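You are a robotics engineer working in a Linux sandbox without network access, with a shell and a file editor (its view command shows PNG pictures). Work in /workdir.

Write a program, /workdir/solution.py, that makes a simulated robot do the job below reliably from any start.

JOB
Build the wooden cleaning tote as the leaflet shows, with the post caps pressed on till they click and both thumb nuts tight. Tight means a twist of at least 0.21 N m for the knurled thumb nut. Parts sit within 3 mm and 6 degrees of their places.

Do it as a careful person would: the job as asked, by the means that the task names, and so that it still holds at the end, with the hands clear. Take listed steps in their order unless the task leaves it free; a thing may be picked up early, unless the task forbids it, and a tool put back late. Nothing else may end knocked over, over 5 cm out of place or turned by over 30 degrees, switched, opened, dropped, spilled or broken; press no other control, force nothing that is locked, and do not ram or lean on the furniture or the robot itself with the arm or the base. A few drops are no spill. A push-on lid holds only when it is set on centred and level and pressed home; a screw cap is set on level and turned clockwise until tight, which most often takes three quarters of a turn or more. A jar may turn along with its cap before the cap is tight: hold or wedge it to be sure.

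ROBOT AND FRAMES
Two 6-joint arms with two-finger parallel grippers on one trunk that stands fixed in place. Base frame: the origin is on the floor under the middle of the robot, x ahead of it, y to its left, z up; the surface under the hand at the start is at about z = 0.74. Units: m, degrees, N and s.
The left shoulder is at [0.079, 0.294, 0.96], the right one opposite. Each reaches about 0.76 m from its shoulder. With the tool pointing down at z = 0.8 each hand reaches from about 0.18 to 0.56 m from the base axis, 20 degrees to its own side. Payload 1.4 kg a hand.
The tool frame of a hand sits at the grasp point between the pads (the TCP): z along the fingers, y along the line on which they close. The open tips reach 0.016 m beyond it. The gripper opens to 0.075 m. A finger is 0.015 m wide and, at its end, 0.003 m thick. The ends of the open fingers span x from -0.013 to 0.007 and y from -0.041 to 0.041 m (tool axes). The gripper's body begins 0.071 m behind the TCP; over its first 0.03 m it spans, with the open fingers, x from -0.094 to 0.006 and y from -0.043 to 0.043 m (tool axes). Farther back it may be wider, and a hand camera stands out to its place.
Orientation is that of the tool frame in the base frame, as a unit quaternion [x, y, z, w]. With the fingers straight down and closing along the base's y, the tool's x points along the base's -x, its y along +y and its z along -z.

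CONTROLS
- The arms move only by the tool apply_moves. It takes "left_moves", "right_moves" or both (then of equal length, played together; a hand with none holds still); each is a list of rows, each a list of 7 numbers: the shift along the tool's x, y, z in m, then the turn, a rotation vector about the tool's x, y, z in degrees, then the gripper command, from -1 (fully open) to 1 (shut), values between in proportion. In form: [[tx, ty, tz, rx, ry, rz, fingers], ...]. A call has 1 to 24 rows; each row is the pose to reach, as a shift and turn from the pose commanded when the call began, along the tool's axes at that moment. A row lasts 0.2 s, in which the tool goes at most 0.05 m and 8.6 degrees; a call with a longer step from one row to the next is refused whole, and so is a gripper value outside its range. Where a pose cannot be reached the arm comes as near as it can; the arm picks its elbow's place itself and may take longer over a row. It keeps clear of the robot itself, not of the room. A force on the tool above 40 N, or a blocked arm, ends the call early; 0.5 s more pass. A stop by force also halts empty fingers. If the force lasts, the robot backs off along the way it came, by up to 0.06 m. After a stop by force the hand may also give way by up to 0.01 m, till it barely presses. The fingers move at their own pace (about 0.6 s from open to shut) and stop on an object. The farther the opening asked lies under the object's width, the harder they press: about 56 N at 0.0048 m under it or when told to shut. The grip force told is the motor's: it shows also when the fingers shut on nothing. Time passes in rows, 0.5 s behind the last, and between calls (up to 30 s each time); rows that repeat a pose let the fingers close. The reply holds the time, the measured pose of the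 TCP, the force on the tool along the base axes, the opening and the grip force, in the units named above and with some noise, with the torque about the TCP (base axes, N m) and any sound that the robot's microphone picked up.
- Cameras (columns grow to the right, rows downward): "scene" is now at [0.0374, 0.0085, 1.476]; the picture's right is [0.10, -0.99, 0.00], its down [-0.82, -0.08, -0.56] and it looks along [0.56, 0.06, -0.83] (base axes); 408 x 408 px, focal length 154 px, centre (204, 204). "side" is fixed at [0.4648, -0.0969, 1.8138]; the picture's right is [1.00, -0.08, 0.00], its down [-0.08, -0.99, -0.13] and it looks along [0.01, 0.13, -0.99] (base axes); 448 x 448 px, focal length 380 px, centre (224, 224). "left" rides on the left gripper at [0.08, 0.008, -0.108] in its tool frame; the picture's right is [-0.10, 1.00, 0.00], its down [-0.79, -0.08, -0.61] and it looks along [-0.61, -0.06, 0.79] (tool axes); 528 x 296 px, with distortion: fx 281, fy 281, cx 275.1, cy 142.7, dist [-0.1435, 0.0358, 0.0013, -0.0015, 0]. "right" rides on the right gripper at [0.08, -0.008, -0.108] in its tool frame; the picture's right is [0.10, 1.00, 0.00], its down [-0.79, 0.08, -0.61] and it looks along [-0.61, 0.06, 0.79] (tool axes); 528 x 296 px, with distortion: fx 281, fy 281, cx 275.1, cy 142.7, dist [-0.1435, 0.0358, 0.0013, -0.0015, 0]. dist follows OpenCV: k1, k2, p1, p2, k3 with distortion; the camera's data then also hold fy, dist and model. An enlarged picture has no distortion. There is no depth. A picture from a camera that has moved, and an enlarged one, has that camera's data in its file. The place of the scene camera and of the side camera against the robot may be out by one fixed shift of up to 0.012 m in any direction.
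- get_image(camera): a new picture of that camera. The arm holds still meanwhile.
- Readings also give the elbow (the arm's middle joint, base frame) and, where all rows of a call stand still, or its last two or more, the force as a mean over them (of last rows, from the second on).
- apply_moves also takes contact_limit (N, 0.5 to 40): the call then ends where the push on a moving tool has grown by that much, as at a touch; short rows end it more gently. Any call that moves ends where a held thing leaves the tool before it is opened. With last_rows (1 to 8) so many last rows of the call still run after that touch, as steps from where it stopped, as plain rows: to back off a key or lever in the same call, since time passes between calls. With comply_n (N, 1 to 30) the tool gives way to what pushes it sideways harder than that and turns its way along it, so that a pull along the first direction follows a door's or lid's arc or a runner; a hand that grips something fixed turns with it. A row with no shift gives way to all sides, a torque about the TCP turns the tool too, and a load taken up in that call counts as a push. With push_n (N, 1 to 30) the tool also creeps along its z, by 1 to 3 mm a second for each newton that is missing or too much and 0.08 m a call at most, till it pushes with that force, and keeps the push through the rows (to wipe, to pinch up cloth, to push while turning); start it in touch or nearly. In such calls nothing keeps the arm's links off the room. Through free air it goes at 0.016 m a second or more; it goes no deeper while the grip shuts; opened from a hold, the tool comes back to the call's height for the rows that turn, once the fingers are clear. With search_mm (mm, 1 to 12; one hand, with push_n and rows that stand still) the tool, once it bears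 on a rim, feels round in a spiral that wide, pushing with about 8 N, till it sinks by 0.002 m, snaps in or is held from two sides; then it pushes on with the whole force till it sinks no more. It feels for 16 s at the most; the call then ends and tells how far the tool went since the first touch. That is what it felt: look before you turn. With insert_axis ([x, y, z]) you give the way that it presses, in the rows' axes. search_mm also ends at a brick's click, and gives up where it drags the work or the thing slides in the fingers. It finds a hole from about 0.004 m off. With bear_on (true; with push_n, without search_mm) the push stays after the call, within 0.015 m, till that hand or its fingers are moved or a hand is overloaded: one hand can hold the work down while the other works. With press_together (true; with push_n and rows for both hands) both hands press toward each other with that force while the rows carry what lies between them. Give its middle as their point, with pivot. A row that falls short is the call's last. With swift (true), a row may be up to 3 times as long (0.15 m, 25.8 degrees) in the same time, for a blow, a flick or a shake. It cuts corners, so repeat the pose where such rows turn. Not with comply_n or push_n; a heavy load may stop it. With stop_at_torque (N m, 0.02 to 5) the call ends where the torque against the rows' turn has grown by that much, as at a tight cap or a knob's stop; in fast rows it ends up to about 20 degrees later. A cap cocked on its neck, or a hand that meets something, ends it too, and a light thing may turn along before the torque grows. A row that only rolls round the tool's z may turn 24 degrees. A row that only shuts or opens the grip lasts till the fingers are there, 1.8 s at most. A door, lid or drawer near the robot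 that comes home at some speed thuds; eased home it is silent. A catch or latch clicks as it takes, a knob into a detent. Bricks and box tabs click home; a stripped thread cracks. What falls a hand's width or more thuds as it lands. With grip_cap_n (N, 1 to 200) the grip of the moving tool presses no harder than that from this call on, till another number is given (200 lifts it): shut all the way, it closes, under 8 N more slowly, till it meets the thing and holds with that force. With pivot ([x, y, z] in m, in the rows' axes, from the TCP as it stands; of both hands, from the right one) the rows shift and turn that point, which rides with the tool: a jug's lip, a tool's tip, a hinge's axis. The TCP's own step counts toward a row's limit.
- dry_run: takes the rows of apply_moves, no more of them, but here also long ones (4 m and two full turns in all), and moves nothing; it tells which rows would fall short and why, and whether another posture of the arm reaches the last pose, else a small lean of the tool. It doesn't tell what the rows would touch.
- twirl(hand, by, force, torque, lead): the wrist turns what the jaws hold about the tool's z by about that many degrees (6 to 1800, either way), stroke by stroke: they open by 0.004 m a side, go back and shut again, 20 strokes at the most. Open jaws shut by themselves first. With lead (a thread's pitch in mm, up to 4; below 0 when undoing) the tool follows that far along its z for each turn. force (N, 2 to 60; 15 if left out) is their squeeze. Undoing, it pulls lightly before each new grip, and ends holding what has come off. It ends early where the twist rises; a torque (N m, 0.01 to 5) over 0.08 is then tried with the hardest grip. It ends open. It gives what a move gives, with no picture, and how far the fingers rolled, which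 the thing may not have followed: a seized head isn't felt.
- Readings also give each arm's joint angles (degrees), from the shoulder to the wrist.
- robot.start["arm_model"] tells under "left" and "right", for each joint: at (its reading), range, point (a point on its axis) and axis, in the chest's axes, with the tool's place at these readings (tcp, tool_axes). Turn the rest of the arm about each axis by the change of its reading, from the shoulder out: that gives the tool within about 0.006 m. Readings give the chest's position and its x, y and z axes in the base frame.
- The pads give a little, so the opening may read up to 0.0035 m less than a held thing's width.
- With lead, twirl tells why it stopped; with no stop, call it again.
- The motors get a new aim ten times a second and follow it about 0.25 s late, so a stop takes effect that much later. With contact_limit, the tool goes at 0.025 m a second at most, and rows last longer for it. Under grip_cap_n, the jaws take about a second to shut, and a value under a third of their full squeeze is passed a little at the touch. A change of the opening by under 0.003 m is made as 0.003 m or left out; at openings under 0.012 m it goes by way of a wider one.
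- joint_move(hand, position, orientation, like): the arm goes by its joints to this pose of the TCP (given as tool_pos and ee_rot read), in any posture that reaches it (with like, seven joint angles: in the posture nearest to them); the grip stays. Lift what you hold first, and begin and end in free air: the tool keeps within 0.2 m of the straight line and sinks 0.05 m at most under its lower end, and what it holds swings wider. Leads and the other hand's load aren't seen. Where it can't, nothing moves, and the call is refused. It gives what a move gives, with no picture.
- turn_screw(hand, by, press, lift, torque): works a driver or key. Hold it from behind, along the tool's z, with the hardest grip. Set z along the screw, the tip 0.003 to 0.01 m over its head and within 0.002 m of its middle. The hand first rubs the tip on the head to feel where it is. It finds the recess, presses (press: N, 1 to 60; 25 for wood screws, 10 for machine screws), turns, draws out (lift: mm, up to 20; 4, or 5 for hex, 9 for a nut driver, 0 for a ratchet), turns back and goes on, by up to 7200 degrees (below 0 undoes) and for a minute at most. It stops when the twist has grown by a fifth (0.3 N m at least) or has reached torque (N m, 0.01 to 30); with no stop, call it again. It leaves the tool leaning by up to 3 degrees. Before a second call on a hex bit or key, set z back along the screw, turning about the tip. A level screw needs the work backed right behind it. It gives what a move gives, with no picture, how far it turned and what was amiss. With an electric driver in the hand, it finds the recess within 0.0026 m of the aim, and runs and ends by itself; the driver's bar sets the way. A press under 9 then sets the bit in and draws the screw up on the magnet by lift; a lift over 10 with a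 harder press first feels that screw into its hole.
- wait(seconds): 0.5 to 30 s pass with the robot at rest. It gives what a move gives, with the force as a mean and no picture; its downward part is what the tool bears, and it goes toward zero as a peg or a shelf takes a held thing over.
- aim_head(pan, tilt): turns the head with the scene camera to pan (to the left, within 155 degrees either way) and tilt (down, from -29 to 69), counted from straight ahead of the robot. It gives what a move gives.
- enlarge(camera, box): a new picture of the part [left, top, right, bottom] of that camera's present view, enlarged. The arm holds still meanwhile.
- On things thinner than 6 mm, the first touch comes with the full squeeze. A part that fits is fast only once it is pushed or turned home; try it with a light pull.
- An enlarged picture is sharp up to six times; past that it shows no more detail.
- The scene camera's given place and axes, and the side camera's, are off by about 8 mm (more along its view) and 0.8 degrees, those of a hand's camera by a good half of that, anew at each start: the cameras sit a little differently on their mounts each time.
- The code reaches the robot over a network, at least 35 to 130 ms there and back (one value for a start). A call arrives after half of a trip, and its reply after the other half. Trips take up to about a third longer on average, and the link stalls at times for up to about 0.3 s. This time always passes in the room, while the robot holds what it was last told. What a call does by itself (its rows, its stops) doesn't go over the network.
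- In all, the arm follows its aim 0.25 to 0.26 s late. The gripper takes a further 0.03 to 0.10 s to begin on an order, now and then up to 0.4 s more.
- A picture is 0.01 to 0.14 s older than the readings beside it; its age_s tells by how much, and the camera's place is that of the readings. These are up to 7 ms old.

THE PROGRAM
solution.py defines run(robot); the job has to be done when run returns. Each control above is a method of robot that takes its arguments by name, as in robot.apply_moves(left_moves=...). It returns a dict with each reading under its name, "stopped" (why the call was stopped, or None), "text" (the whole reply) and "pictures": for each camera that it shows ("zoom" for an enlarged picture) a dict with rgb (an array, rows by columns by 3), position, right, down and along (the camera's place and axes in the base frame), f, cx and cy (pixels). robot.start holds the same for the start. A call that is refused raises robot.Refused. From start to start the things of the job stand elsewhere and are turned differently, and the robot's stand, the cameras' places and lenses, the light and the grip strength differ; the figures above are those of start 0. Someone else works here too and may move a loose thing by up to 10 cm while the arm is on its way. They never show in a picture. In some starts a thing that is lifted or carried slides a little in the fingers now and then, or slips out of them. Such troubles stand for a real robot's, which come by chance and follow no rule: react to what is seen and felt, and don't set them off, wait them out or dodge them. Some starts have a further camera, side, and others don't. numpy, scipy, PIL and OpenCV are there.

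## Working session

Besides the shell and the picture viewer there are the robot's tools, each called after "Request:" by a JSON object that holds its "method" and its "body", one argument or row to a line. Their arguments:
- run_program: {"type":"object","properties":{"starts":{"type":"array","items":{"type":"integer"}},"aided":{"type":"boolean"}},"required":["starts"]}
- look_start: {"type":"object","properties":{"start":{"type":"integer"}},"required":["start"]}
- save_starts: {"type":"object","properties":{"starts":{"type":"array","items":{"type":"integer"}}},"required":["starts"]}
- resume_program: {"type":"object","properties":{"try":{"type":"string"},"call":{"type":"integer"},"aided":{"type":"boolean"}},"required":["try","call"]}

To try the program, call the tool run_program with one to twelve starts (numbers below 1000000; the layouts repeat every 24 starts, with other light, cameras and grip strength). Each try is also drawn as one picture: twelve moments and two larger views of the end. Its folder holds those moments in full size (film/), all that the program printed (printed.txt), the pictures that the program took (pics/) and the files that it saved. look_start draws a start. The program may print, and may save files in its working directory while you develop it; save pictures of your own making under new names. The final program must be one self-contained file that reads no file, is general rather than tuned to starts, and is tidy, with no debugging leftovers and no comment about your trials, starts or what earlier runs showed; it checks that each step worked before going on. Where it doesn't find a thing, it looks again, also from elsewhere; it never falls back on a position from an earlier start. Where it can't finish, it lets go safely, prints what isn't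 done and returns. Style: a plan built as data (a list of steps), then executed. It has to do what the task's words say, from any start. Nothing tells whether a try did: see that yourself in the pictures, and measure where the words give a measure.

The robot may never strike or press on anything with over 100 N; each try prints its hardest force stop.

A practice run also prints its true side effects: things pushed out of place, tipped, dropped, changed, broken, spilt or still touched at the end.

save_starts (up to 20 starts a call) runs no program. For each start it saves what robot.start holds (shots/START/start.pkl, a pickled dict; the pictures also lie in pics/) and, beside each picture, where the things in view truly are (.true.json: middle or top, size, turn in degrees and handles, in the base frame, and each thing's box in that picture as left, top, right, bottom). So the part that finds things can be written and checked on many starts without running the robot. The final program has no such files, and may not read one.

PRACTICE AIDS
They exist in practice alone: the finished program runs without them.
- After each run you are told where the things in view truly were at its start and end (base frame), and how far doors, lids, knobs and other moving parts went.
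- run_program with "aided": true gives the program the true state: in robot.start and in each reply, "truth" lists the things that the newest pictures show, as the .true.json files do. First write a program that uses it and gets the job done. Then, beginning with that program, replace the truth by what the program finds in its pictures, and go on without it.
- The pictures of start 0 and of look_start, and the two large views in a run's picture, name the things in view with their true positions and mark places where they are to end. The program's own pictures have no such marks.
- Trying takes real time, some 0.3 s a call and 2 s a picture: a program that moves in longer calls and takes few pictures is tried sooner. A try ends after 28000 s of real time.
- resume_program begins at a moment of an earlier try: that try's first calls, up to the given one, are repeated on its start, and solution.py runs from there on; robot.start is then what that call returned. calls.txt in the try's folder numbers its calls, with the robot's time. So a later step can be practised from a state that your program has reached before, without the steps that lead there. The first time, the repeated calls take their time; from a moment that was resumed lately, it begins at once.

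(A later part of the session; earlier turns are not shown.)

```bash
cd /workdir && ls -la . src tmp | head -100 && cat build.sh && cat src/00_head.py src/10_kin.py src/20_shapes.py
```

```text
.:
total 156
drwxr-xr-x  9 agent agent  4096 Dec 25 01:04 .
drwxr-xr-x 22 root  root   4096 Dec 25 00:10 ..
drwxr-xr-x  2 agent agent  4096 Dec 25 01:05 __pycache__
-rw-r--r--  1 agent agent  1443 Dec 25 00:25 a1.py
-rw-r--r--  1 agent agent  1611 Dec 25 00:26 a2.py
-rw-r--r--  1 agent agent  1680 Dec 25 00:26 a3.py
-rw-r--r--  1 agent agent  1912 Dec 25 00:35 a4.py
-rw-r--r--  1 agent agent  1982 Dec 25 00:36 a5.py
-rw-r--r--  1 agent agent  3673 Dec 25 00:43 a6.py
-rw-r--r--  1 agent agent  2661 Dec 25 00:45 a7.py
-rwxr-xr-x  1 agent agent   168 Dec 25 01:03 build.sh
-rw-r--r--  1 agent agent  1185 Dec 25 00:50 dev.py
-rw-r--r--  1 agent agent  2453 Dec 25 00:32 exp.py
-rw-r--r--  1 agent agent  2379 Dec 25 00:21 explib.py
-rw-r--r--  1 agent agent  2242 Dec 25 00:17 kin.py
-rw-r--r--  1 agent agent  1420 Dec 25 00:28 kinlib.py
-rw-r--r--  1 agent agent   814 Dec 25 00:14 mont.py
drwxr-xr-x  2 agent agent  4096 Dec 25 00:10 pics
-rw-r--r--  1 agent agent   641 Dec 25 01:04 plot.py
drwxr-xr-x 22 agent agent  4096 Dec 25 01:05 runs
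drwxr-xr-x 14 agent agent  4096 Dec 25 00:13 shots
-rw-r--r--  1 agent agent 48892 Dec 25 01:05 solution.py
drwxr-xr-x  2 agent agent  4096 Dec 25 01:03 src
drwxr-xr-x  3 agent agent  4096 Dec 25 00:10 start0
drwxr-xr-x  2 agent agent  4096 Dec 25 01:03 tmp
-rw-r--r--  1 agent agent  8491 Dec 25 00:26 v0.py

src:
total 72
drwxr-xr-x 2 agent agent  4096 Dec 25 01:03 .
drwxr-xr-x 9 agent agent  4096 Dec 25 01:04 ..
-rw-r--r-- 1 agent agent  2667 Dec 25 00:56 00_head.py
-rw-r--r-- 1 agent agent  2324 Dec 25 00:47 10_kin.py
-rw-r--r-- 1 agent agent  8402 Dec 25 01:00 20_shapes.py
-rw-r--r-- 1 agent agent 10820 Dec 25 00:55 30_vision.py
-rw-r--r-- 1 agent agent  4134 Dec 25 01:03 35_filter.py
-rw-r--r-- 1 agent agent  9947 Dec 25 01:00 38_world.py
-rw-r--r-- 1 agent agent  5025 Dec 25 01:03 40_space.py
-rw-r--r-- 1 agent agent  3800 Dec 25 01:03 50_arm.py

tmp:
total 627264
drwxr-xr-x 2 agent agent      4096 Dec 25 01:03 .
drwxr-xr-x 9 agent agent      4096 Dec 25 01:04 ..
-rw-r--r-- 1 agent agent   2683211 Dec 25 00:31 a.png
-rw-r--r-- 1 agent agent   2450077 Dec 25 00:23 b.png
-rw-r--r-- 1 agent agent 531757905 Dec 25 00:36 cams.pkl
-rw-r--r-- 1 agent agent      1773 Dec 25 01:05 e1.py
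-rw-r--r-- 1 agent agent      1630 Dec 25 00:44 fing.pkl
-rw-r--r-- 1 agent agent      1858 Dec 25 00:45 fing2.pkl
-rw-r--r-- 1 agent agent  24028614 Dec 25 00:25 fits.pkl
-rw-r--r-- 1 agent agent  24028614 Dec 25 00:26 fits2.pkl
-rw-r--r-- 1 agent agent      1682 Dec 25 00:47 k1.py
-rw-r--r-- 1 agent agent       937 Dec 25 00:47 k2.py
-rw-r--r-- 1 agent agent    304243 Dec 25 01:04 m.png
-rw-r--r-- 1 agent agent    992168 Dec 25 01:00 m2.png
-rw-r--r-- 1 agent agent  55705077 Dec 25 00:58 parts.pkl
-rw-r--r-- 1 agent agent    111089 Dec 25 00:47 reads.pkl
-rw-r--r-- 1 agent agent    165287 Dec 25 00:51 sight.pkl
-rw-r--r-- 1 agent agent       941 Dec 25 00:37 stitch.py
-rw-r--r-- 1 agent agent      1615 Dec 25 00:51 t1.py
-rw-r--r-- 1 agent agent      2951 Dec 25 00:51 t2.py
-rw-r--r-- 1 agent agent       808 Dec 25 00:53 t3.py
-rw-r--r-- 1 agent agent      1063 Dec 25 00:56 t4.py
-rw-r--r-- 1 agent agent      1650 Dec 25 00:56 t5.py
-rw-r--r-- 1 agent agent      1707 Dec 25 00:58 t6.py
-rw-r--r-- 1 agent agent       742 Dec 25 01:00 t7.py
#!/bin/bash
# usage: build.sh [extra dev files...]
cd /workdir; cat src/*.py "$@" > solution.py; python3 -m py_compile solution.py && echo built $(wc -l < solution.py)
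"""Builds the wooden cleaning tote with a two-armed robot.

The cameras feed one Kalman filter that holds the arms' joint errors, the
cameras' mounts and the pose of every part; it is corrected by fitting edge
models to the pictures.  The job is a list of steps (PLAN) that run() executes.
Units are metres and radians unless a name says otherwise.
"""
import itertools
from collections import namedtuple

import cv2
import numpy as np
from scipy.spatial import ConvexHull
from scipy.spatial.transform import Rotation

MM = 1e-3
DEG = np.pi / 180
TABLE_Z = 0.74
UP = np.array([0.0, 0.0, 1.0])


class Trouble(Exception):
    """An attempt did not work out; the step may be tried again."""


# ---------------------------------------------------------------- geometry

def pose(p=(0, 0, 0), rot=None):
    T = np.eye(4)
    T[:3, 3] = p
    if rot is not None:
        T[:3, :3] = rot
    return T


def shift(x=0.0, y=0.0, z=0.0):
    """A translation; arrays give a stack of them."""
    p = np.stack(np.broadcast_arrays(x, y, z), -1)
    T = np.tile(np.eye(4), p.shape[:-1] + (1, 1))
    T[..., :3, 3] = p
    return T


def turn(axis, angle):
    """A rotation about the x, y or z axis; an array gives a stack of them."""
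    i, j = {"x": (1, 2), "y": (2, 0), "z": (0, 1)}[axis]
    T = np.tile(np.eye(4), np.shape(angle) + (1, 1))
    T[..., i, i] = T[..., j, j] = np.cos(angle)
    T[..., j, i] = np.sin(angle)
    T[..., i, j] = -np.sin(angle)
    return T


def inverse(T):
    out = np.zeros_like(T)
    out[..., :3, :3] = np.swapaxes(T[..., :3, :3], -1, -2)
    out[..., :3, 3] = -(out[..., :3, :3] @ T[..., :3, 3:])[..., 0]
    out[..., 3, 3] = 1
    return out


def apply(T, points):
    return points @ np.swapaxes(T[..., :3, :3], -1, -2) + (T[:3, 3] if T.ndim == 2 else T[..., None, :3, 3])


def from_twist(v):
    """The pose for a shift and a rotation vector."""
    return pose(v[:3], Rotation.from_rotvec(v[3:]).as_matrix())


def to_twist(T):
    return np.r_[T[:3, 3], Rotation.from_matrix(T[:3, :3]).as_rotvec()]


def adjoint(T):
    """Carries a small twist from the axes of T into those of its parent."""
    A = np.zeros((6, 6))
    A[:3, :3] = A[3:, 3:] = T[:3, :3]
    A[:3, 3:] = np.cross(T[:3, 3], T[:3, :3].T).T
    return A


def heading(T):
    return np.arctan2(T[..., 1, 0], T[..., 0, 0])


def wrap(angle, period=2 * np.pi):
    return (angle + period / 2) % period - period / 2


def norm(v):
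    return np.linalg.norm(v, axis=-1)


def spread(mm, deg):
    """The covariance of a pose from its deviations along and about x, y and z."""
    return np.diag(np.r_[np.broadcast_to(mm, 3) * MM, np.broadcast_to(deg, 3) * DEG] ** 2)


# -------------------------------------------------------------- kinematics

SIDES = {"left": 1, "right": -1}
UPPER_ARM, FOREARM, ELBOW_OFFSET, WRIST = 0.264, 0.245, 0.06, 0.0738
TOOL = shift(0.044, 0, 0.1663)
JOINT_AXES = "zyyyxz"
JOINT_LOW = np.array([-125, -45, 5, -87, -70, -115]) * DEG
JOINT_HIGH = np.array([125, 100, 170, 87, 70, 115]) * DEG


def chain(side, q):
    """The frames of the six joints and of the tool, for one posture or many."""
    links = (shift(0.06, 0.3 * SIDES[side], 0.96), shift(0.02), shift(z=UPPER_ARM),
             shift(-ELBOW_OFFSET, 0, FOREARM), shift(z=WRIST), np.eye(4))
    frames, T = [], np.eye(4)
    for k, (link, axis) in enumerate(zip(links, JOINT_AXES)):
        T = T @ link @ turn(axis, q[..., k])
        frames.append(T)
    return frames + [T @ TOOL]


def forward(side, q):
    return chain(side, q)[-1]


def backward(side, T):
    """The elbow-up posture for tool poses T; not a number where out of reach."""
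    w = (T @ inverse(TOOL))[..., :3, 3] - (0.06, 0.3 * SIDES[side], 0.96)
    q1 = np.arctan2(w[..., 1], w[..., 0])
    local = turn("z", -q1) @ T
    pitch = np.arctan2(local[..., 0, 2], local[..., 2, 2]) % (2 * np.pi)
    q5 = -np.arcsin(np.clip(local[..., 1, 2], -1, 1))
    q6 = np.arctan2(local[..., 1, 0], local[..., 1, 1])
    r = norm(w[..., :2]) - 0.02 - WRIST * np.sin(pitch)
    z = w[..., 2] - WRIST * np.cos(pitch)
    lower = np.hypot(FOREARM, ELBOW_OFFSET)
    cosine = (r * r + z * z - UPPER_ARM ** 2 - lower ** 2) / (2 * UPPER_ARM * lower)
    bend = np.arccos(np.where(np.abs(cosine) < 1, cosine, np.nan))
    q2 = np.arctan2(r, z) - np.arctan2(lower * np.sin(bend), UPPER_ARM + lower * np.cos(bend))
    q3 = bend + np.arctan2(ELBOW_OFFSET, FOREARM)
    return np.stack([q1, q2, q3, pitch - q2 - q3, q5, q6], -1)


def joint_twists(side, q):
    """The twist of the tool, in its own axes, for a turn of each joint."""
    frames = chain(side, q)
    back = inverse(frames[-1])
    return np.stack([adjoint(back @ F)[:, 3 + "xyz".index(a)] for F, a in zip(frames, JOINT_AXES)], 1)


def pointing(p, yaw, tilt=0.0):
    """A tool pose at p: fingers down and leaning by tilt towards yaw, the camera behind them."""
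    p = np.asarray(p)
    return shift(p[..., 0], p[..., 1], p[..., 2]) @ turn("z", yaw) @ turn("y", np.pi - np.asarray(tilt))


# ------------------------------------------------------------------ shapes

class Shape:
    """Edges to look for, and the boxes and tubes that hide them.  Sizes are given in mm."""

    def __init__(self, core=()):
        self.core = np.reshape(core, (-1, 3)) * MM
        self.points, self.tangents = np.zeros((0, 3)), np.zeros((0, 3))
        self.boxes, self.tubes = np.zeros((0, 2, 3)), np.zeros((0, 5))

    def path(self, corners, closed=False):
        corners = np.array(corners, float)
        for a, b in zip(corners, np.roll(corners, -1, 0) if closed else corners[1:]):
            length = norm(b - a)
            n = max(1, round(length))
            self.points = np.vstack([self.points, (a + np.outer(np.arange(n) + 0.5, b - a) / n) * MM])
            self.tangents = np.vstack([self.tangents, np.tile((b - a) / length, (n, 1))])

    def level(self, outline, *heights):
        for z in heights:
            self.path([(x, y, z) for x, y in outline], closed=True)

    def ring(self, r, *heights, at=(0, 0)):
        t = np.linspace(0, 2 * np.pi, round(6 * r) + 6, endpoint=False)
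        self.level(np.c_[np.cos(t), np.sin(t)] * r * (1 + t[1] ** 2 / 8) + at, *heights)

    def solid(self, x, y, z):
        self.boxes = np.vstack([self.boxes, [np.sort([x, y, z]).T * MM]])

    def block(self, x, y, z):
        outline = [(x[0], y[0]), (x[1], y[0]), (x[1], y[1]), (x[0], y[1])]
        self.level(outline, *z)
        for corner in outline:
            self.path([(*corner, h) for h in z])
        self.solid(x, y, z)

    def tube(self, r, z, at=(0, 0)):
        self.tubes = np.vstack([self.tubes, np.array([*at, r, *z]) * MM])

    def plate(self, x, y, r, z):
        """A board with round corners."""
        t = np.linspace(0, np.pi / 2, 7)
        signs = ((1, 1), (-1, 1), (-1, -1), (1, -1))
        self.level([(i * (x - r) + r * np.cos(a + k * np.pi / 2), j * (y - r) + r * np.sin(a + k * np.pi / 2))
                    for k, (i, j) in enumerate(signs) for a in t], *z)
        self.solid((r - x, x - r), (-y, y), z)
        self.solid((-x, x), (r - y, y - r), z)

    def post(self, z, at=(0, 0)):
        quarter = np.array([(7, 3), (12, 3), (12, 12), (3, 12), (3, 7)])
        outline = np.vstack([quarter @ np.linalg.matrix_power([[0, 1], [-1, 0]], k) for k in range(4)])
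        self.level(outline + at, *z)
        for corner in outline[np.abs(outline).max(1) == 12] + at:
            self.path([(*corner, h) for h in z])
        self.solid(np.add((-7, 7), at[0]), np.add((-7, 7), at[1]), z)
        for i, j in itertools.product((1, -1), repeat=2):
            self.solid(np.array((3, 12)) * i + at[0], np.array((3, 12)) * j + at[1], z)

    def include(self, other, T):
        """Adds another shape, which may be turned by right angles about z."""
        self.points = np.vstack([self.points, apply(T, other.points)])
        self.tangents = np.vstack([self.tangents, other.tangents @ T[:3, :3].T])
        self.boxes = np.vstack([self.boxes, np.sort(apply(T, other.boxes), 1)])
        self.tubes = np.vstack([self.tubes, other.tubes + np.r_[T[:2, 3], 0, T[2, 3], T[2, 3]]])

    def bounds(self):
        across = self.tubes[:, 2:3] * (1, 1, 0)
        corners = np.vstack([self.boxes.reshape(-1, 3), self.tubes[:, [0, 1, 3]] - across,
                             self.tubes[:, [0, 1, 4]] + across])
        return corners.min(0), corners.max(0)

    def ball(self):
        """The middle and the radius of a ball around the shape."""
        low, high = self.bounds()
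        return (low + high) / 2, norm(high - low) / 2

    def distance(self, points):
        """How far each point is from the solids; negative within them."""
        beyond = [np.maximum(low - points, points - high) for low, high in self.boxes]
        beyond += [np.c_[norm(points[:, :2] - (x, y)) - r, np.maximum(z0 - points[:, 2], points[:, 2] - z1)]
                   for x, y, r, z0, z1 in self.tubes]
        return np.min([norm(np.maximum(b, 0)) + np.minimum(b.max(1), 0) for b in beyond], 0)

    def edges(self, eye):
        """Points and tangents of the edges, with the outlines of tubes as seen from eye."""
        points, tangents = [self.points], [self.tangents]
        for x, y, r, z0, z1 in self.tubes:
            towards = np.arctan2(eye[1] - y, eye[0] - x)
            aside = np.arccos(r / max(r, np.hypot(eye[1] - y, eye[0] - x)))
            z = np.arange(z0 + MM / 2, z1, MM)
            for a in (towards - aside, towards + aside):
                points.append(np.stack(np.broadcast_arrays(x + r * np.cos(a), y + r * np.sin(a), z), 1))
                tangents.append(np.tile(UP, (len(z), 1)))
        return np.vstack(points), np.vstack(tangents)

    def hides(self, points, eye, grown=-0.1 * MM):
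        """Which of the points cannot be seen from eye."""
        ray = eye - points
        ray[np.abs(ray) < 1e-9] = 1e-9
        a = (self.boxes[:, None, 0] - grown - points) / ray
        b = (self.boxes[:, None, 1] + grown - points) / ray
        enter, leave = [np.minimum(a, b).max(2)], [np.maximum(a, b).min(2)]
        flat = (ray[:, :2] ** 2).sum(1)
        for x, y, r, z0, z1 in self.tubes:
            off = points[:, :2] - (x, y)
            mid = -(off * ray[:, :2]).sum(1) / flat
            half = np.sqrt(np.maximum(mid ** 2 - ((off ** 2).sum(1) - (r + grown) ** 2) / flat, 0))
            a, b = (z0 - grown - points[:, 2]) / ray[:, 2], (z1 + grown - points[:, 2]) / ray[:, 2]
            enter.append(np.maximum(mid - half, np.minimum(a, b)))
            leave.append(np.minimum(mid + half, np.maximum(a, b)))
        enter, leave = np.vstack(enter), np.vstack(leave)
        return ((leave > np.maximum(enter, 0)) & (enter < 1)).any(0)


CORNERS = [(i * 110, j * 55) for i in (1, -1) for j in (1, -1)]
MIDDLES = [(0, 55), (0, -55)]


def base_shape():
    s = Shape([(x, y, 13) for x in (-80, -40, 40, 80) for y in (-60, -20, 20, 60)])
    s.plate(132, 77, 7, (0, 13))
    for at in CORNERS:
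        s.level(np.array([(13, 13), (-13, 13), (-13, -13), (13, -13)]) + at, 13)
        s.tube(3, (13, 94), at)
        s.ring(3, 94, at=at)
    for at in MIDDLES:
        s.post((13, 88), at)
        s.tube(6, (88, 164), at)
        s.tube(4, (164, 189), at)
        s.ring(6, 88, 164, at=at)
        s.ring(4, 189, at=at)
    return s


def post_shape():
    s = Shape([(0, 0, z) for z in range(-35, 40, 7)])
    s.post((-40, 40))
    s.ring(4, -40, 40)
    return s


def panel_shape():
    s = Shape([(x, 0, z) for x in (-36, -18, 0, 18, 36) for z in (-20, 0, 20, 32)])
    s.block((-47.5, 47.5), (-2, 2), (-37, 37))
    return s


def cap_shape():
    s = Shape(list(itertools.product((-6, 0, 6), (-6, 0, 6), (0,))))
    s.tube(14, (-11, 0))
    s.tube(13, (0, 6))
    s.ring(14, -11)
    s.ring(12.5, 6)
    return s


def nut_shape():
    s = Shape(list(itertools.product((-8, 8), (-8, 0, 8), (-2, 4))))
    s.tube(14, (-7.5, 7.5))
    s.ring(14, -7.5, 7.5)
    s.ring(3.8, -7.5, 7.5)
    return s


def bar_shape():
    s = Shape([(x, y, 0) for x in (-66, -42, -20, 0, 20, 42, 66) for y in (-6, 6)])
    s.plate(73.9, 12.9, 7.7, (-7, 6.7))
    for x in (-55, 55):
        s.ring(4.7, -7, 6.7, at=(x, 0))
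    return s


RACK_SLOTS = np.arange(-3, 4) * 34


def rack_shape():
    s = Shape()
    s.block((-40, 40), (-122, 122), (0, 6))
    for y, side in itertools.product(RACK_SLOTS, (1, -1)):
        s.block((-36, 36), (y + side * 3, y + side * 11), (6, 26))
    return s


def leaflet_shape():
    s = Shape()
    s.path([(0, -210, 1), (0, 210, 1), (0, 210, 305), (0, -210, 305)], closed=True)
    s.solid((0, 40), (-210, 210), (0, 305))
    return s


def stand_shape():
    """The plate that carries the arms."""
    s = Shape()
    s.solid((-80, 157), (-415, 415), (790, 890))
    return s


FINGER_BACK = np.array([(6.85, 0, 14.4), (7, 2.7, 15.6), (7.25, 7.67, -12.7), (7.3, 21.1, -44.9)])
FINGER_FRONT = np.array([(6.85, 0, 14.4), (-3.3, 0, 14.4), (-15.9, 0, 1.35), (-22.7, 0.5, -6.1), (-38, 1.5, -23.15)])
FINGER_ROOT = np.array([(20, 0, -68), (20, 24, -68), (-60, 0, -50), (-60, 24, -60)])


def finger_points(points, gap):
    """The same points on both fingers, in mm."""
    return [(points + (0, gap / MM / 2, 0)) * (1, side, 1) for side in (1, -1)]


def fingers_shape(gap):
    s = Shape()
    for outline in finger_points(FINGER_BACK, gap) + finger_points(FINGER_FRONT, gap):
        s.path(outline)
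    return s
```

```bash
cd /workdir && cat src/30_vision.py src/35_filter.py
```

```text
# ------------------------------------------------------------------ vision

HUES = {"wood": (0.80, 0.08), "brown": (0.65, -0.06), "yellow": (1.15, 0.35),
        "blue": (-0.85, 0.05), "white": (0.08, 0.02)}
RANDOM = np.random.default_rng(0)


def orthonormal(rot):
    u, _, v = np.linalg.svd(rot)
    return u @ v


def camera_pose(data):
    return pose(data["position"], orthonormal(np.array([data["right"], data["down"], data["along"]]).T))


def sample(image, u):
    u = u.astype(np.float32)
    return cv2.remap(image, u[..., 0], u[..., 1], cv2.INTER_LINEAR, borderMode=cv2.BORDER_REPLICATE)


class Picture:
    """One picture with its lens, the camera's frame and a mask of what the hand covers."""

    def __init__(self, data, camera):
        self.camera, self.f, self.dist = camera, data["f"], data.get("dist")
        self.centre = np.array([data["cx"], data["cy"]]) - 0.5
        self.rgb = cv2.GaussianBlur(data["rgb"].astype(np.float32), (0, 0), 0.7)
        self.size = np.array(self.rgb.shape[1::-1])
        self.covered = np.zeros(self.rgb.shape[:2], np.uint8)
        light = self.rgb.mean(2) + 25
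        self.slopes = [cv2.Sobel(self.rgb, -1, dx, 1 - dx) / (8 * light[..., None]) for dx in (1, 0)]
        self.faint = max(0.035, 4 * np.median(norm(self.slopes[0][::3, ::3])))
        self.maps = {}

    def project(self, points):
        x, y = np.moveaxis(points[..., :2] / np.maximum(points[..., 2:], 1e-3), -1, 0)
        if self.dist is not None:
            k1, k2, p1, p2, _ = self.dist
            r = np.minimum(x * x + y * y, 2.5)
            g = 1 + k1 * r + k2 * r * r
            x, y = x * g + 2 * p1 * x * y + p2 * (r + 2 * x * x), y * g + p1 * (r + 2 * y * y) + 2 * p2 * x * y
        return np.stack([x, y], -1) * self.f + self.centre

    def rays(self, u):
        xy = (u - self.centre) / self.f
        if self.dist is not None:
            xy = cv2.undistortPoints(xy[:, None], np.eye(3), np.array(self.dist))[:, 0]
        return np.c_[xy, np.ones(len(xy))]

    def shows(self, points, screens=(), grown=0.4 * MM):
        """Which points are in the picture and behind neither the hand nor one of the (shape, pose) screens."""
        u = self.project(points)
        ok = (points[:, 2] > 0.02) & (u > 2).all(1) & (u < self.size - 3).all(1)
        ok[ok] = self.covered[tuple(u[ok].round().astype(int).T[::-1])] == 0
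        rays = points / norm(points)[:, None]
        for shape, where in screens:
            middle, radius = shape.ball()
            near = ok & (norm(np.cross(rays, apply(where, middle))) < radius + grown)
            if near.any():
                back = inverse(where)
                ok[near] = ~shape.hides(apply(back, points[near]), back[:3, 3], grown)
        return ok

    def cover(self, points):
        hull = cv2.convexHull(self.project(points).round().astype(np.int32))
        cv2.fillConvexPoly(self.covered, hull, 1)
        cv2.polylines(self.covered, [hull], True, 1, round(self.f / 90))

    def hues(self):
        """Two colour values for each pixel that are zero on the grey table."""
        if "hues" not in self.maps:
            r, g, b = np.moveaxis(np.log(cv2.GaussianBlur(self.rgb, (0, 0), 1) + 6), 2, 0)
            hues = np.dstack([r - b, g - (r + b) / 2])
            some = hues[::4, ::4][self.rgb[::4, ::4].mean(2) > 50]
            self.maps["hues"] = hues - np.median(some[np.abs(some[:, 0] + 0.05) < 0.4], 0)
        return self.maps["hues"]

    def painted(self, colours):
        """A mask of the pixels that have about one of the colours."""
        near = [norm((self.hues() - HUES[c]) * (1, 3)) < (0.1 if c == "white" else 0.38) for c in colours]
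        light = self.rgb.mean(2)
        if "white" in colours:
            near[colours.index("white")] &= light > 1.25 * np.median(light)
        return cv2.erode(np.uint8(np.any(near, 0) & (self.covered == 0)), np.ones((3, 3)))

    def edge_map(self, level):
        """Edge strength in eight directions, pooled over cells of 2 ** level pixels."""
        if 0 not in self.maps:
            gx, gy = self.slopes
            xx, yy, xy = (gx * gx).sum(2), (gy * gy).sum(2), (gx * gy).sum(2)
            angle = np.arctan2(2 * xy, xx - yy) / 2
            strength = (xx + yy) / (xx + yy + self.faint ** 2)
            self.maps[0] = np.array([np.where(self.covered, 0.2, strength * np.maximum(
                np.cos(2 * angle - k * np.pi / 4), 0) ** 2) * 255 for k in range(8)], np.uint8)
        if level not in self.maps:
            cell = 2 ** level
            self.maps[level] = np.array([cv2.GaussianBlur(cv2.dilate(m, np.ones((cell + 1,) * 2))[::cell, ::cell],
                                                          (0, 0), 0.7) for m in self.maps[0]])
        return self.maps[level]

    def nearest_edges(self, u, normals, reach):
        """For each point the way to the best edge along its normal, and that edge's strength."""
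        steps = np.arange(-np.ceil(2.5 * reach) - 1, np.ceil(2.5 * reach) + 1.1, 0.5)
        lines = u[:, None] + steps[:, None] * normals[:, None]
        along = normals[:, None, ::-1] * (1.2, -1.2)
        profile = sum(sample(self.rgb, lines + k * along) for k in (-1, 0, 1)) / 3
        slope = norm(profile[:, 2:] - profile[:, :-2])
        a, b, c = slope[:, :-2], slope[:, 1:-1], slope[:, 2:]
        peak = (b > a) & (b >= c)
        offset = steps[2:-2] + 0.25 * peak * (a - c) / np.minimum(a - 2 * b + c, -1e-9)
        contrast = peak * b / (profile[:, 2:-2].mean(2) + 25)
        strength = contrast ** 2 / (contrast ** 2 + self.faint ** 2)
        best = np.arange(len(u)), (strength * np.exp(-0.5 * (offset / reach) ** 2)).argmax(1)
        return offset[best], strength[best]


Match = namedtuple("Match", "T information score evidence")


class Fit:
    """Fits a shape to a picture, given its expected pose T in the camera and the covariance of that."""

    def __init__(self, picture, shape, T, cov, others=()):
        self.picture, self.shape, self.T, self.cov, self.others = picture, shape, T, cov, others
        self.weight = np.linalg.inv(cov)

    def visible(self, T, most):
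        eye = inverse(T)[:3, 3]
        points, tangents = self.shape.edges(eye)
        stride = max(1, int(len(points) / (4 * most)), int(2 * norm(eye) / self.picture.f / MM))
        points, tangents = points[::stride], tangents[::stride]
        ok = ~self.shape.hides(points, eye)
        ok[ok] = self.picture.shows(apply(T, points[ok]), self.others)
        keep = np.flatnonzero(ok)[::max(1, round(ok.sum() / most))]
        return points[keep], tangents[keep], ok.sum() * stride * MM * self.picture.f / norm(eye)

    def linearise(self, T, points, tangents):
        """Pixels, their normals, and how they move with a twist of the shape."""
        moves = [np.broadcast_to(e, points.shape) for e in np.eye(3)] + [np.cross(e, points) for e in np.eye(3)]
        u = self.picture.project(apply(T, points))
        change = (self.picture.project(apply(T, points + 1e-6 * np.array(moves + [tangents]))) - u) / 1e-6
        normals = change[6, :, ::-1] * (-1, 1) / (norm(change[6])[:, None] + 1e-9)
        return u, normals, np.moveaxis(change[:6], 0, -1)

    def search(self, count=600):
        """Likely twists from the expected pose, best first, found by annealed sampling."""
        points, tangents, _ = self.visible(self.T, 160)
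        if len(points) < 12:
            return [], 0
        u, normals, flow = self.linearise(self.T, points, tangents)
        bins = np.round(np.arctan2(normals[:, 1], normals[:, 0]) * 8 / np.pi).astype(int) % 8
        stiffness = np.einsum("nij,nik->jk", flow, flow) / len(u)
        top = int(np.clip(np.log2(np.sqrt(np.trace(stiffness @ self.cov)) / 2), 0, 4))
        twists, cov = np.zeros((1, 6)), self.cov * 1.5
        for level in (top, *range(top, -1, -1), 0):
            fresh = RANDOM.normal(size=(count, 6)) @ np.linalg.cholesky(cov).T
            twists = np.vstack([twists, twists[RANDOM.integers(len(twists), size=count)] + fresh])
            maps = self.picture.edge_map(level)
            cells = ((u + (twists @ flow.reshape(-1, 6).T).reshape(len(twists), -1, 2)) / 2 ** level + 0.5).astype(int)
            rows, columns = (np.clip(cells[..., k], 0, maps.shape[2 - k] - 1) for k in (1, 0))
            scores = maps[bins, rows, columns].mean(1) / 255 - 0.002 * ((twists @ self.weight) * twists).sum(1)
            apart = twists @ np.linalg.cholesky(stiffness + 1e-6 * np.eye(6)) / 2 ** level
            ranked, best = np.argsort(-scores)[:200], []
            while len(ranked) and len(best) < 12:
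                best.append(ranked[0])
                ranked = ranked[norm(apart[ranked] - apart[ranked[0]]) > 1.5]
            twists, cov = twists[best], np.linalg.inv(self.weight + stiffness / 4 ** level)
        return twists, scores[best[0]]

    def refine(self, twist, reaches=(2.5, 2, 1.5, 1.2, 1, 1)):
        T = self.T @ from_twist(twist)
        for k, reach in enumerate(reaches):
            if k % 3 == 0:
                points, tangents, length = self.visible(T, 500)
                if len(points) < 12:
                    return None
            u, normals, flow = self.linearise(T, points, tangents)
            slope = np.einsum("ni,nij->nj", normals, flow)
            offset, strength = self.picture.nearest_edges(u, normals, reach)
            twist, step = to_twist(inverse(self.T) @ T), np.zeros(6)
            for _ in range(3):
                w = strength / (1 + ((offset - slope @ step) / (0.6 * reach)) ** 2) ** 2
                w *= min(length / 3, 80) / len(w) / 0.4 ** 2
                information = slope.T @ (slope * w[:, None])
                step = np.linalg.solve(information + self.weight, slope.T @ (w * offset) - self.weight @ twist)
            T = T @ from_twist(step)
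        score = (strength * np.exp(-0.5 * ((offset - slope @ step) / 0.7) ** 2)).mean()
        return Match(T, information, score, (score - 0.3) * length)

    def best(self, twists=None):
        twists = self.search()[0] if twists is None else twists
        matches = [m for m in map(self.refine, twists[:3]) if m]
        return max(matches, key=lambda m: m.evidence - 2 * self.surprise(m), default=None)

    def surprise(self, match):
        twist = to_twist(inverse(self.T) @ match.T)
        return twist @ self.weight @ twist

    def colour(self, T):
        """The name of the colour that the picture has within the shape."""
        core = self.shape.core[self.picture.shows(apply(T, self.shape.core), self.others)]
        if not len(core):
            return None
        hue = np.median(sample(self.picture.hues(), self.picture.project(apply(T, core))[None])[0], 0)
        return colour_name(hue)


def colour_name(hue):
    return min(HUES, key=lambda name: norm((hue - HUES[name]) * (1, 3)))


# ------------------------------------------------------------------ filter

class Belief:
    """The joint covariance of everything that is estimated."""

    def __init__(self):
        self.cov, self.members = np.zeros((0, 0)), []

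    def add(self, member, cov):
        n = len(self.cov)
        self.members.append(member)
        self.cov = np.pad(self.cov, (0, len(cov)))
        self.cov[n:, n:] = cov
        return slice(n, n + len(cov))

    def reset(self, at, cov):
        self.cov[at] = self.cov[:, at] = 0
        self.cov[at, at] = cov

    def relative(self, frame, other):
        """The pose of frame in other, its covariance, and its derivative by the estimated values."""
        (T, J), (U, K) = frame.locate(), other.locate()
        slope = adjoint(inverse(T)) @ (J - K)
        return inverse(U) @ T, slope @ self.cov @ slope.T + spread(0.05, 0.03), slope

    def update(self, frame, camera, match):
        """Takes in a fitted pose of frame in camera."""
        T, cov, slope = self.relative(frame, camera)
        weight = np.linalg.inv(cov)
        gain = self.cov @ slope.T @ weight
        goal = T @ from_twist(slope @ gain @ to_twist(inverse(T) @ match.T))
        for target in (match.T, goal, goal):
            change = gain @ to_twist(inverse(inverse(camera.world()) @ frame.world()) @ target)
            for member in self.members:
                member.correct(change[member.at])
        self.cov -= gain @ (cov - np.linalg.inv(weight + match.information)) @ gain.T
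        self.cov = (self.cov + self.cov.T) / 2


class Frame:
    """An estimated pose T in a parent frame."""

    def __init__(self, belief, parent, T, cov):
        self.belief, self.parent, self.T = belief, parent, T
        self.at = belief.add(self, cov)

    def attach(self, parent, T, cov):
        self.parent, self.T = parent, T
        self.belief.reset(self.at, cov)

    def loosen(self, cov):
        self.belief.cov[self.at, self.at] += cov

    def correct(self, change):
        if change.any():
            self.T = self.T @ from_twist(change)

    def world(self):
        return self.parent.world() @ self.T if self.parent else self.T

    def locate(self):
        T, J = self.parent.locate() if self.parent else (np.eye(4), np.zeros((6, len(self.belief.cov))))
        J[:, self.at] += adjoint(T @ self.T)
        return T @ self.T, J


class Tool:
    """The true tool frame: the joints as read, plus the play, offset and scale error of each."""

    PLAY = np.array([0.15, 0.1, 0.15, 0.15, 0.2, 0.1]) * DEG
    OFFSET = np.array([1.0, 1.7, 1.7, 2.2, 2.2, 2.2]) * DEG
    SCALE = np.array([0.5, 0.7, 0.4, 0.3, 0.3, 0.15]) * DEG
    MIDDLE = np.array([0, 20, 90, 65, 0, 0]) * DEG

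    def __init__(self, belief, side, q):
        self.belief, self.side, self.q = belief, side, q
        self.errors = np.zeros(18)
        self.at = belief.add(self, np.diag(np.r_[self.PLAY, self.OFFSET, self.SCALE] ** 2))

    def true(self, q):
        play, offset, scale = self.errors.reshape(3, 6)
        return q + play + offset + scale * (q - self.MIDDLE)

    def as_read(self, q_true):
        play, offset, scale = self.errors.reshape(3, 6)
        return (q_true - play - offset + scale * self.MIDDLE) / (1 + scale)

    def moved(self, q):
        """Takes a new reading; the play of each joint is forgotten as it turns."""
        keep = np.exp(-np.abs(q - self.q) / (10 * DEG))
        play = slice(self.at.start, self.at.start + 6)
        cov = self.belief.cov
        cov[play] *= keep[:, None]
        cov[:, play] *= keep
        cov[play, play] += np.diag(self.PLAY ** 2 * (1 - keep ** 2) + np.minimum(np.abs(q - self.q), 0.1 * DEG) ** 2)
        self.errors[:6] *= keep
        self.q = q

    def correct(self, change):
        self.errors += change

    def world(self):
        return forward(self.side, self.true(self.q))

    def locate(self):
        q = self.true(self.q)
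        T, J = forward(self.side, q), np.zeros((6, len(self.belief.cov)))
        J[:, self.at] = adjoint(T) @ joint_twists(self.side, q) @ np.c_[np.eye(6), np.eye(6), np.diag(q - self.MIDDLE)]
        return T, J
```

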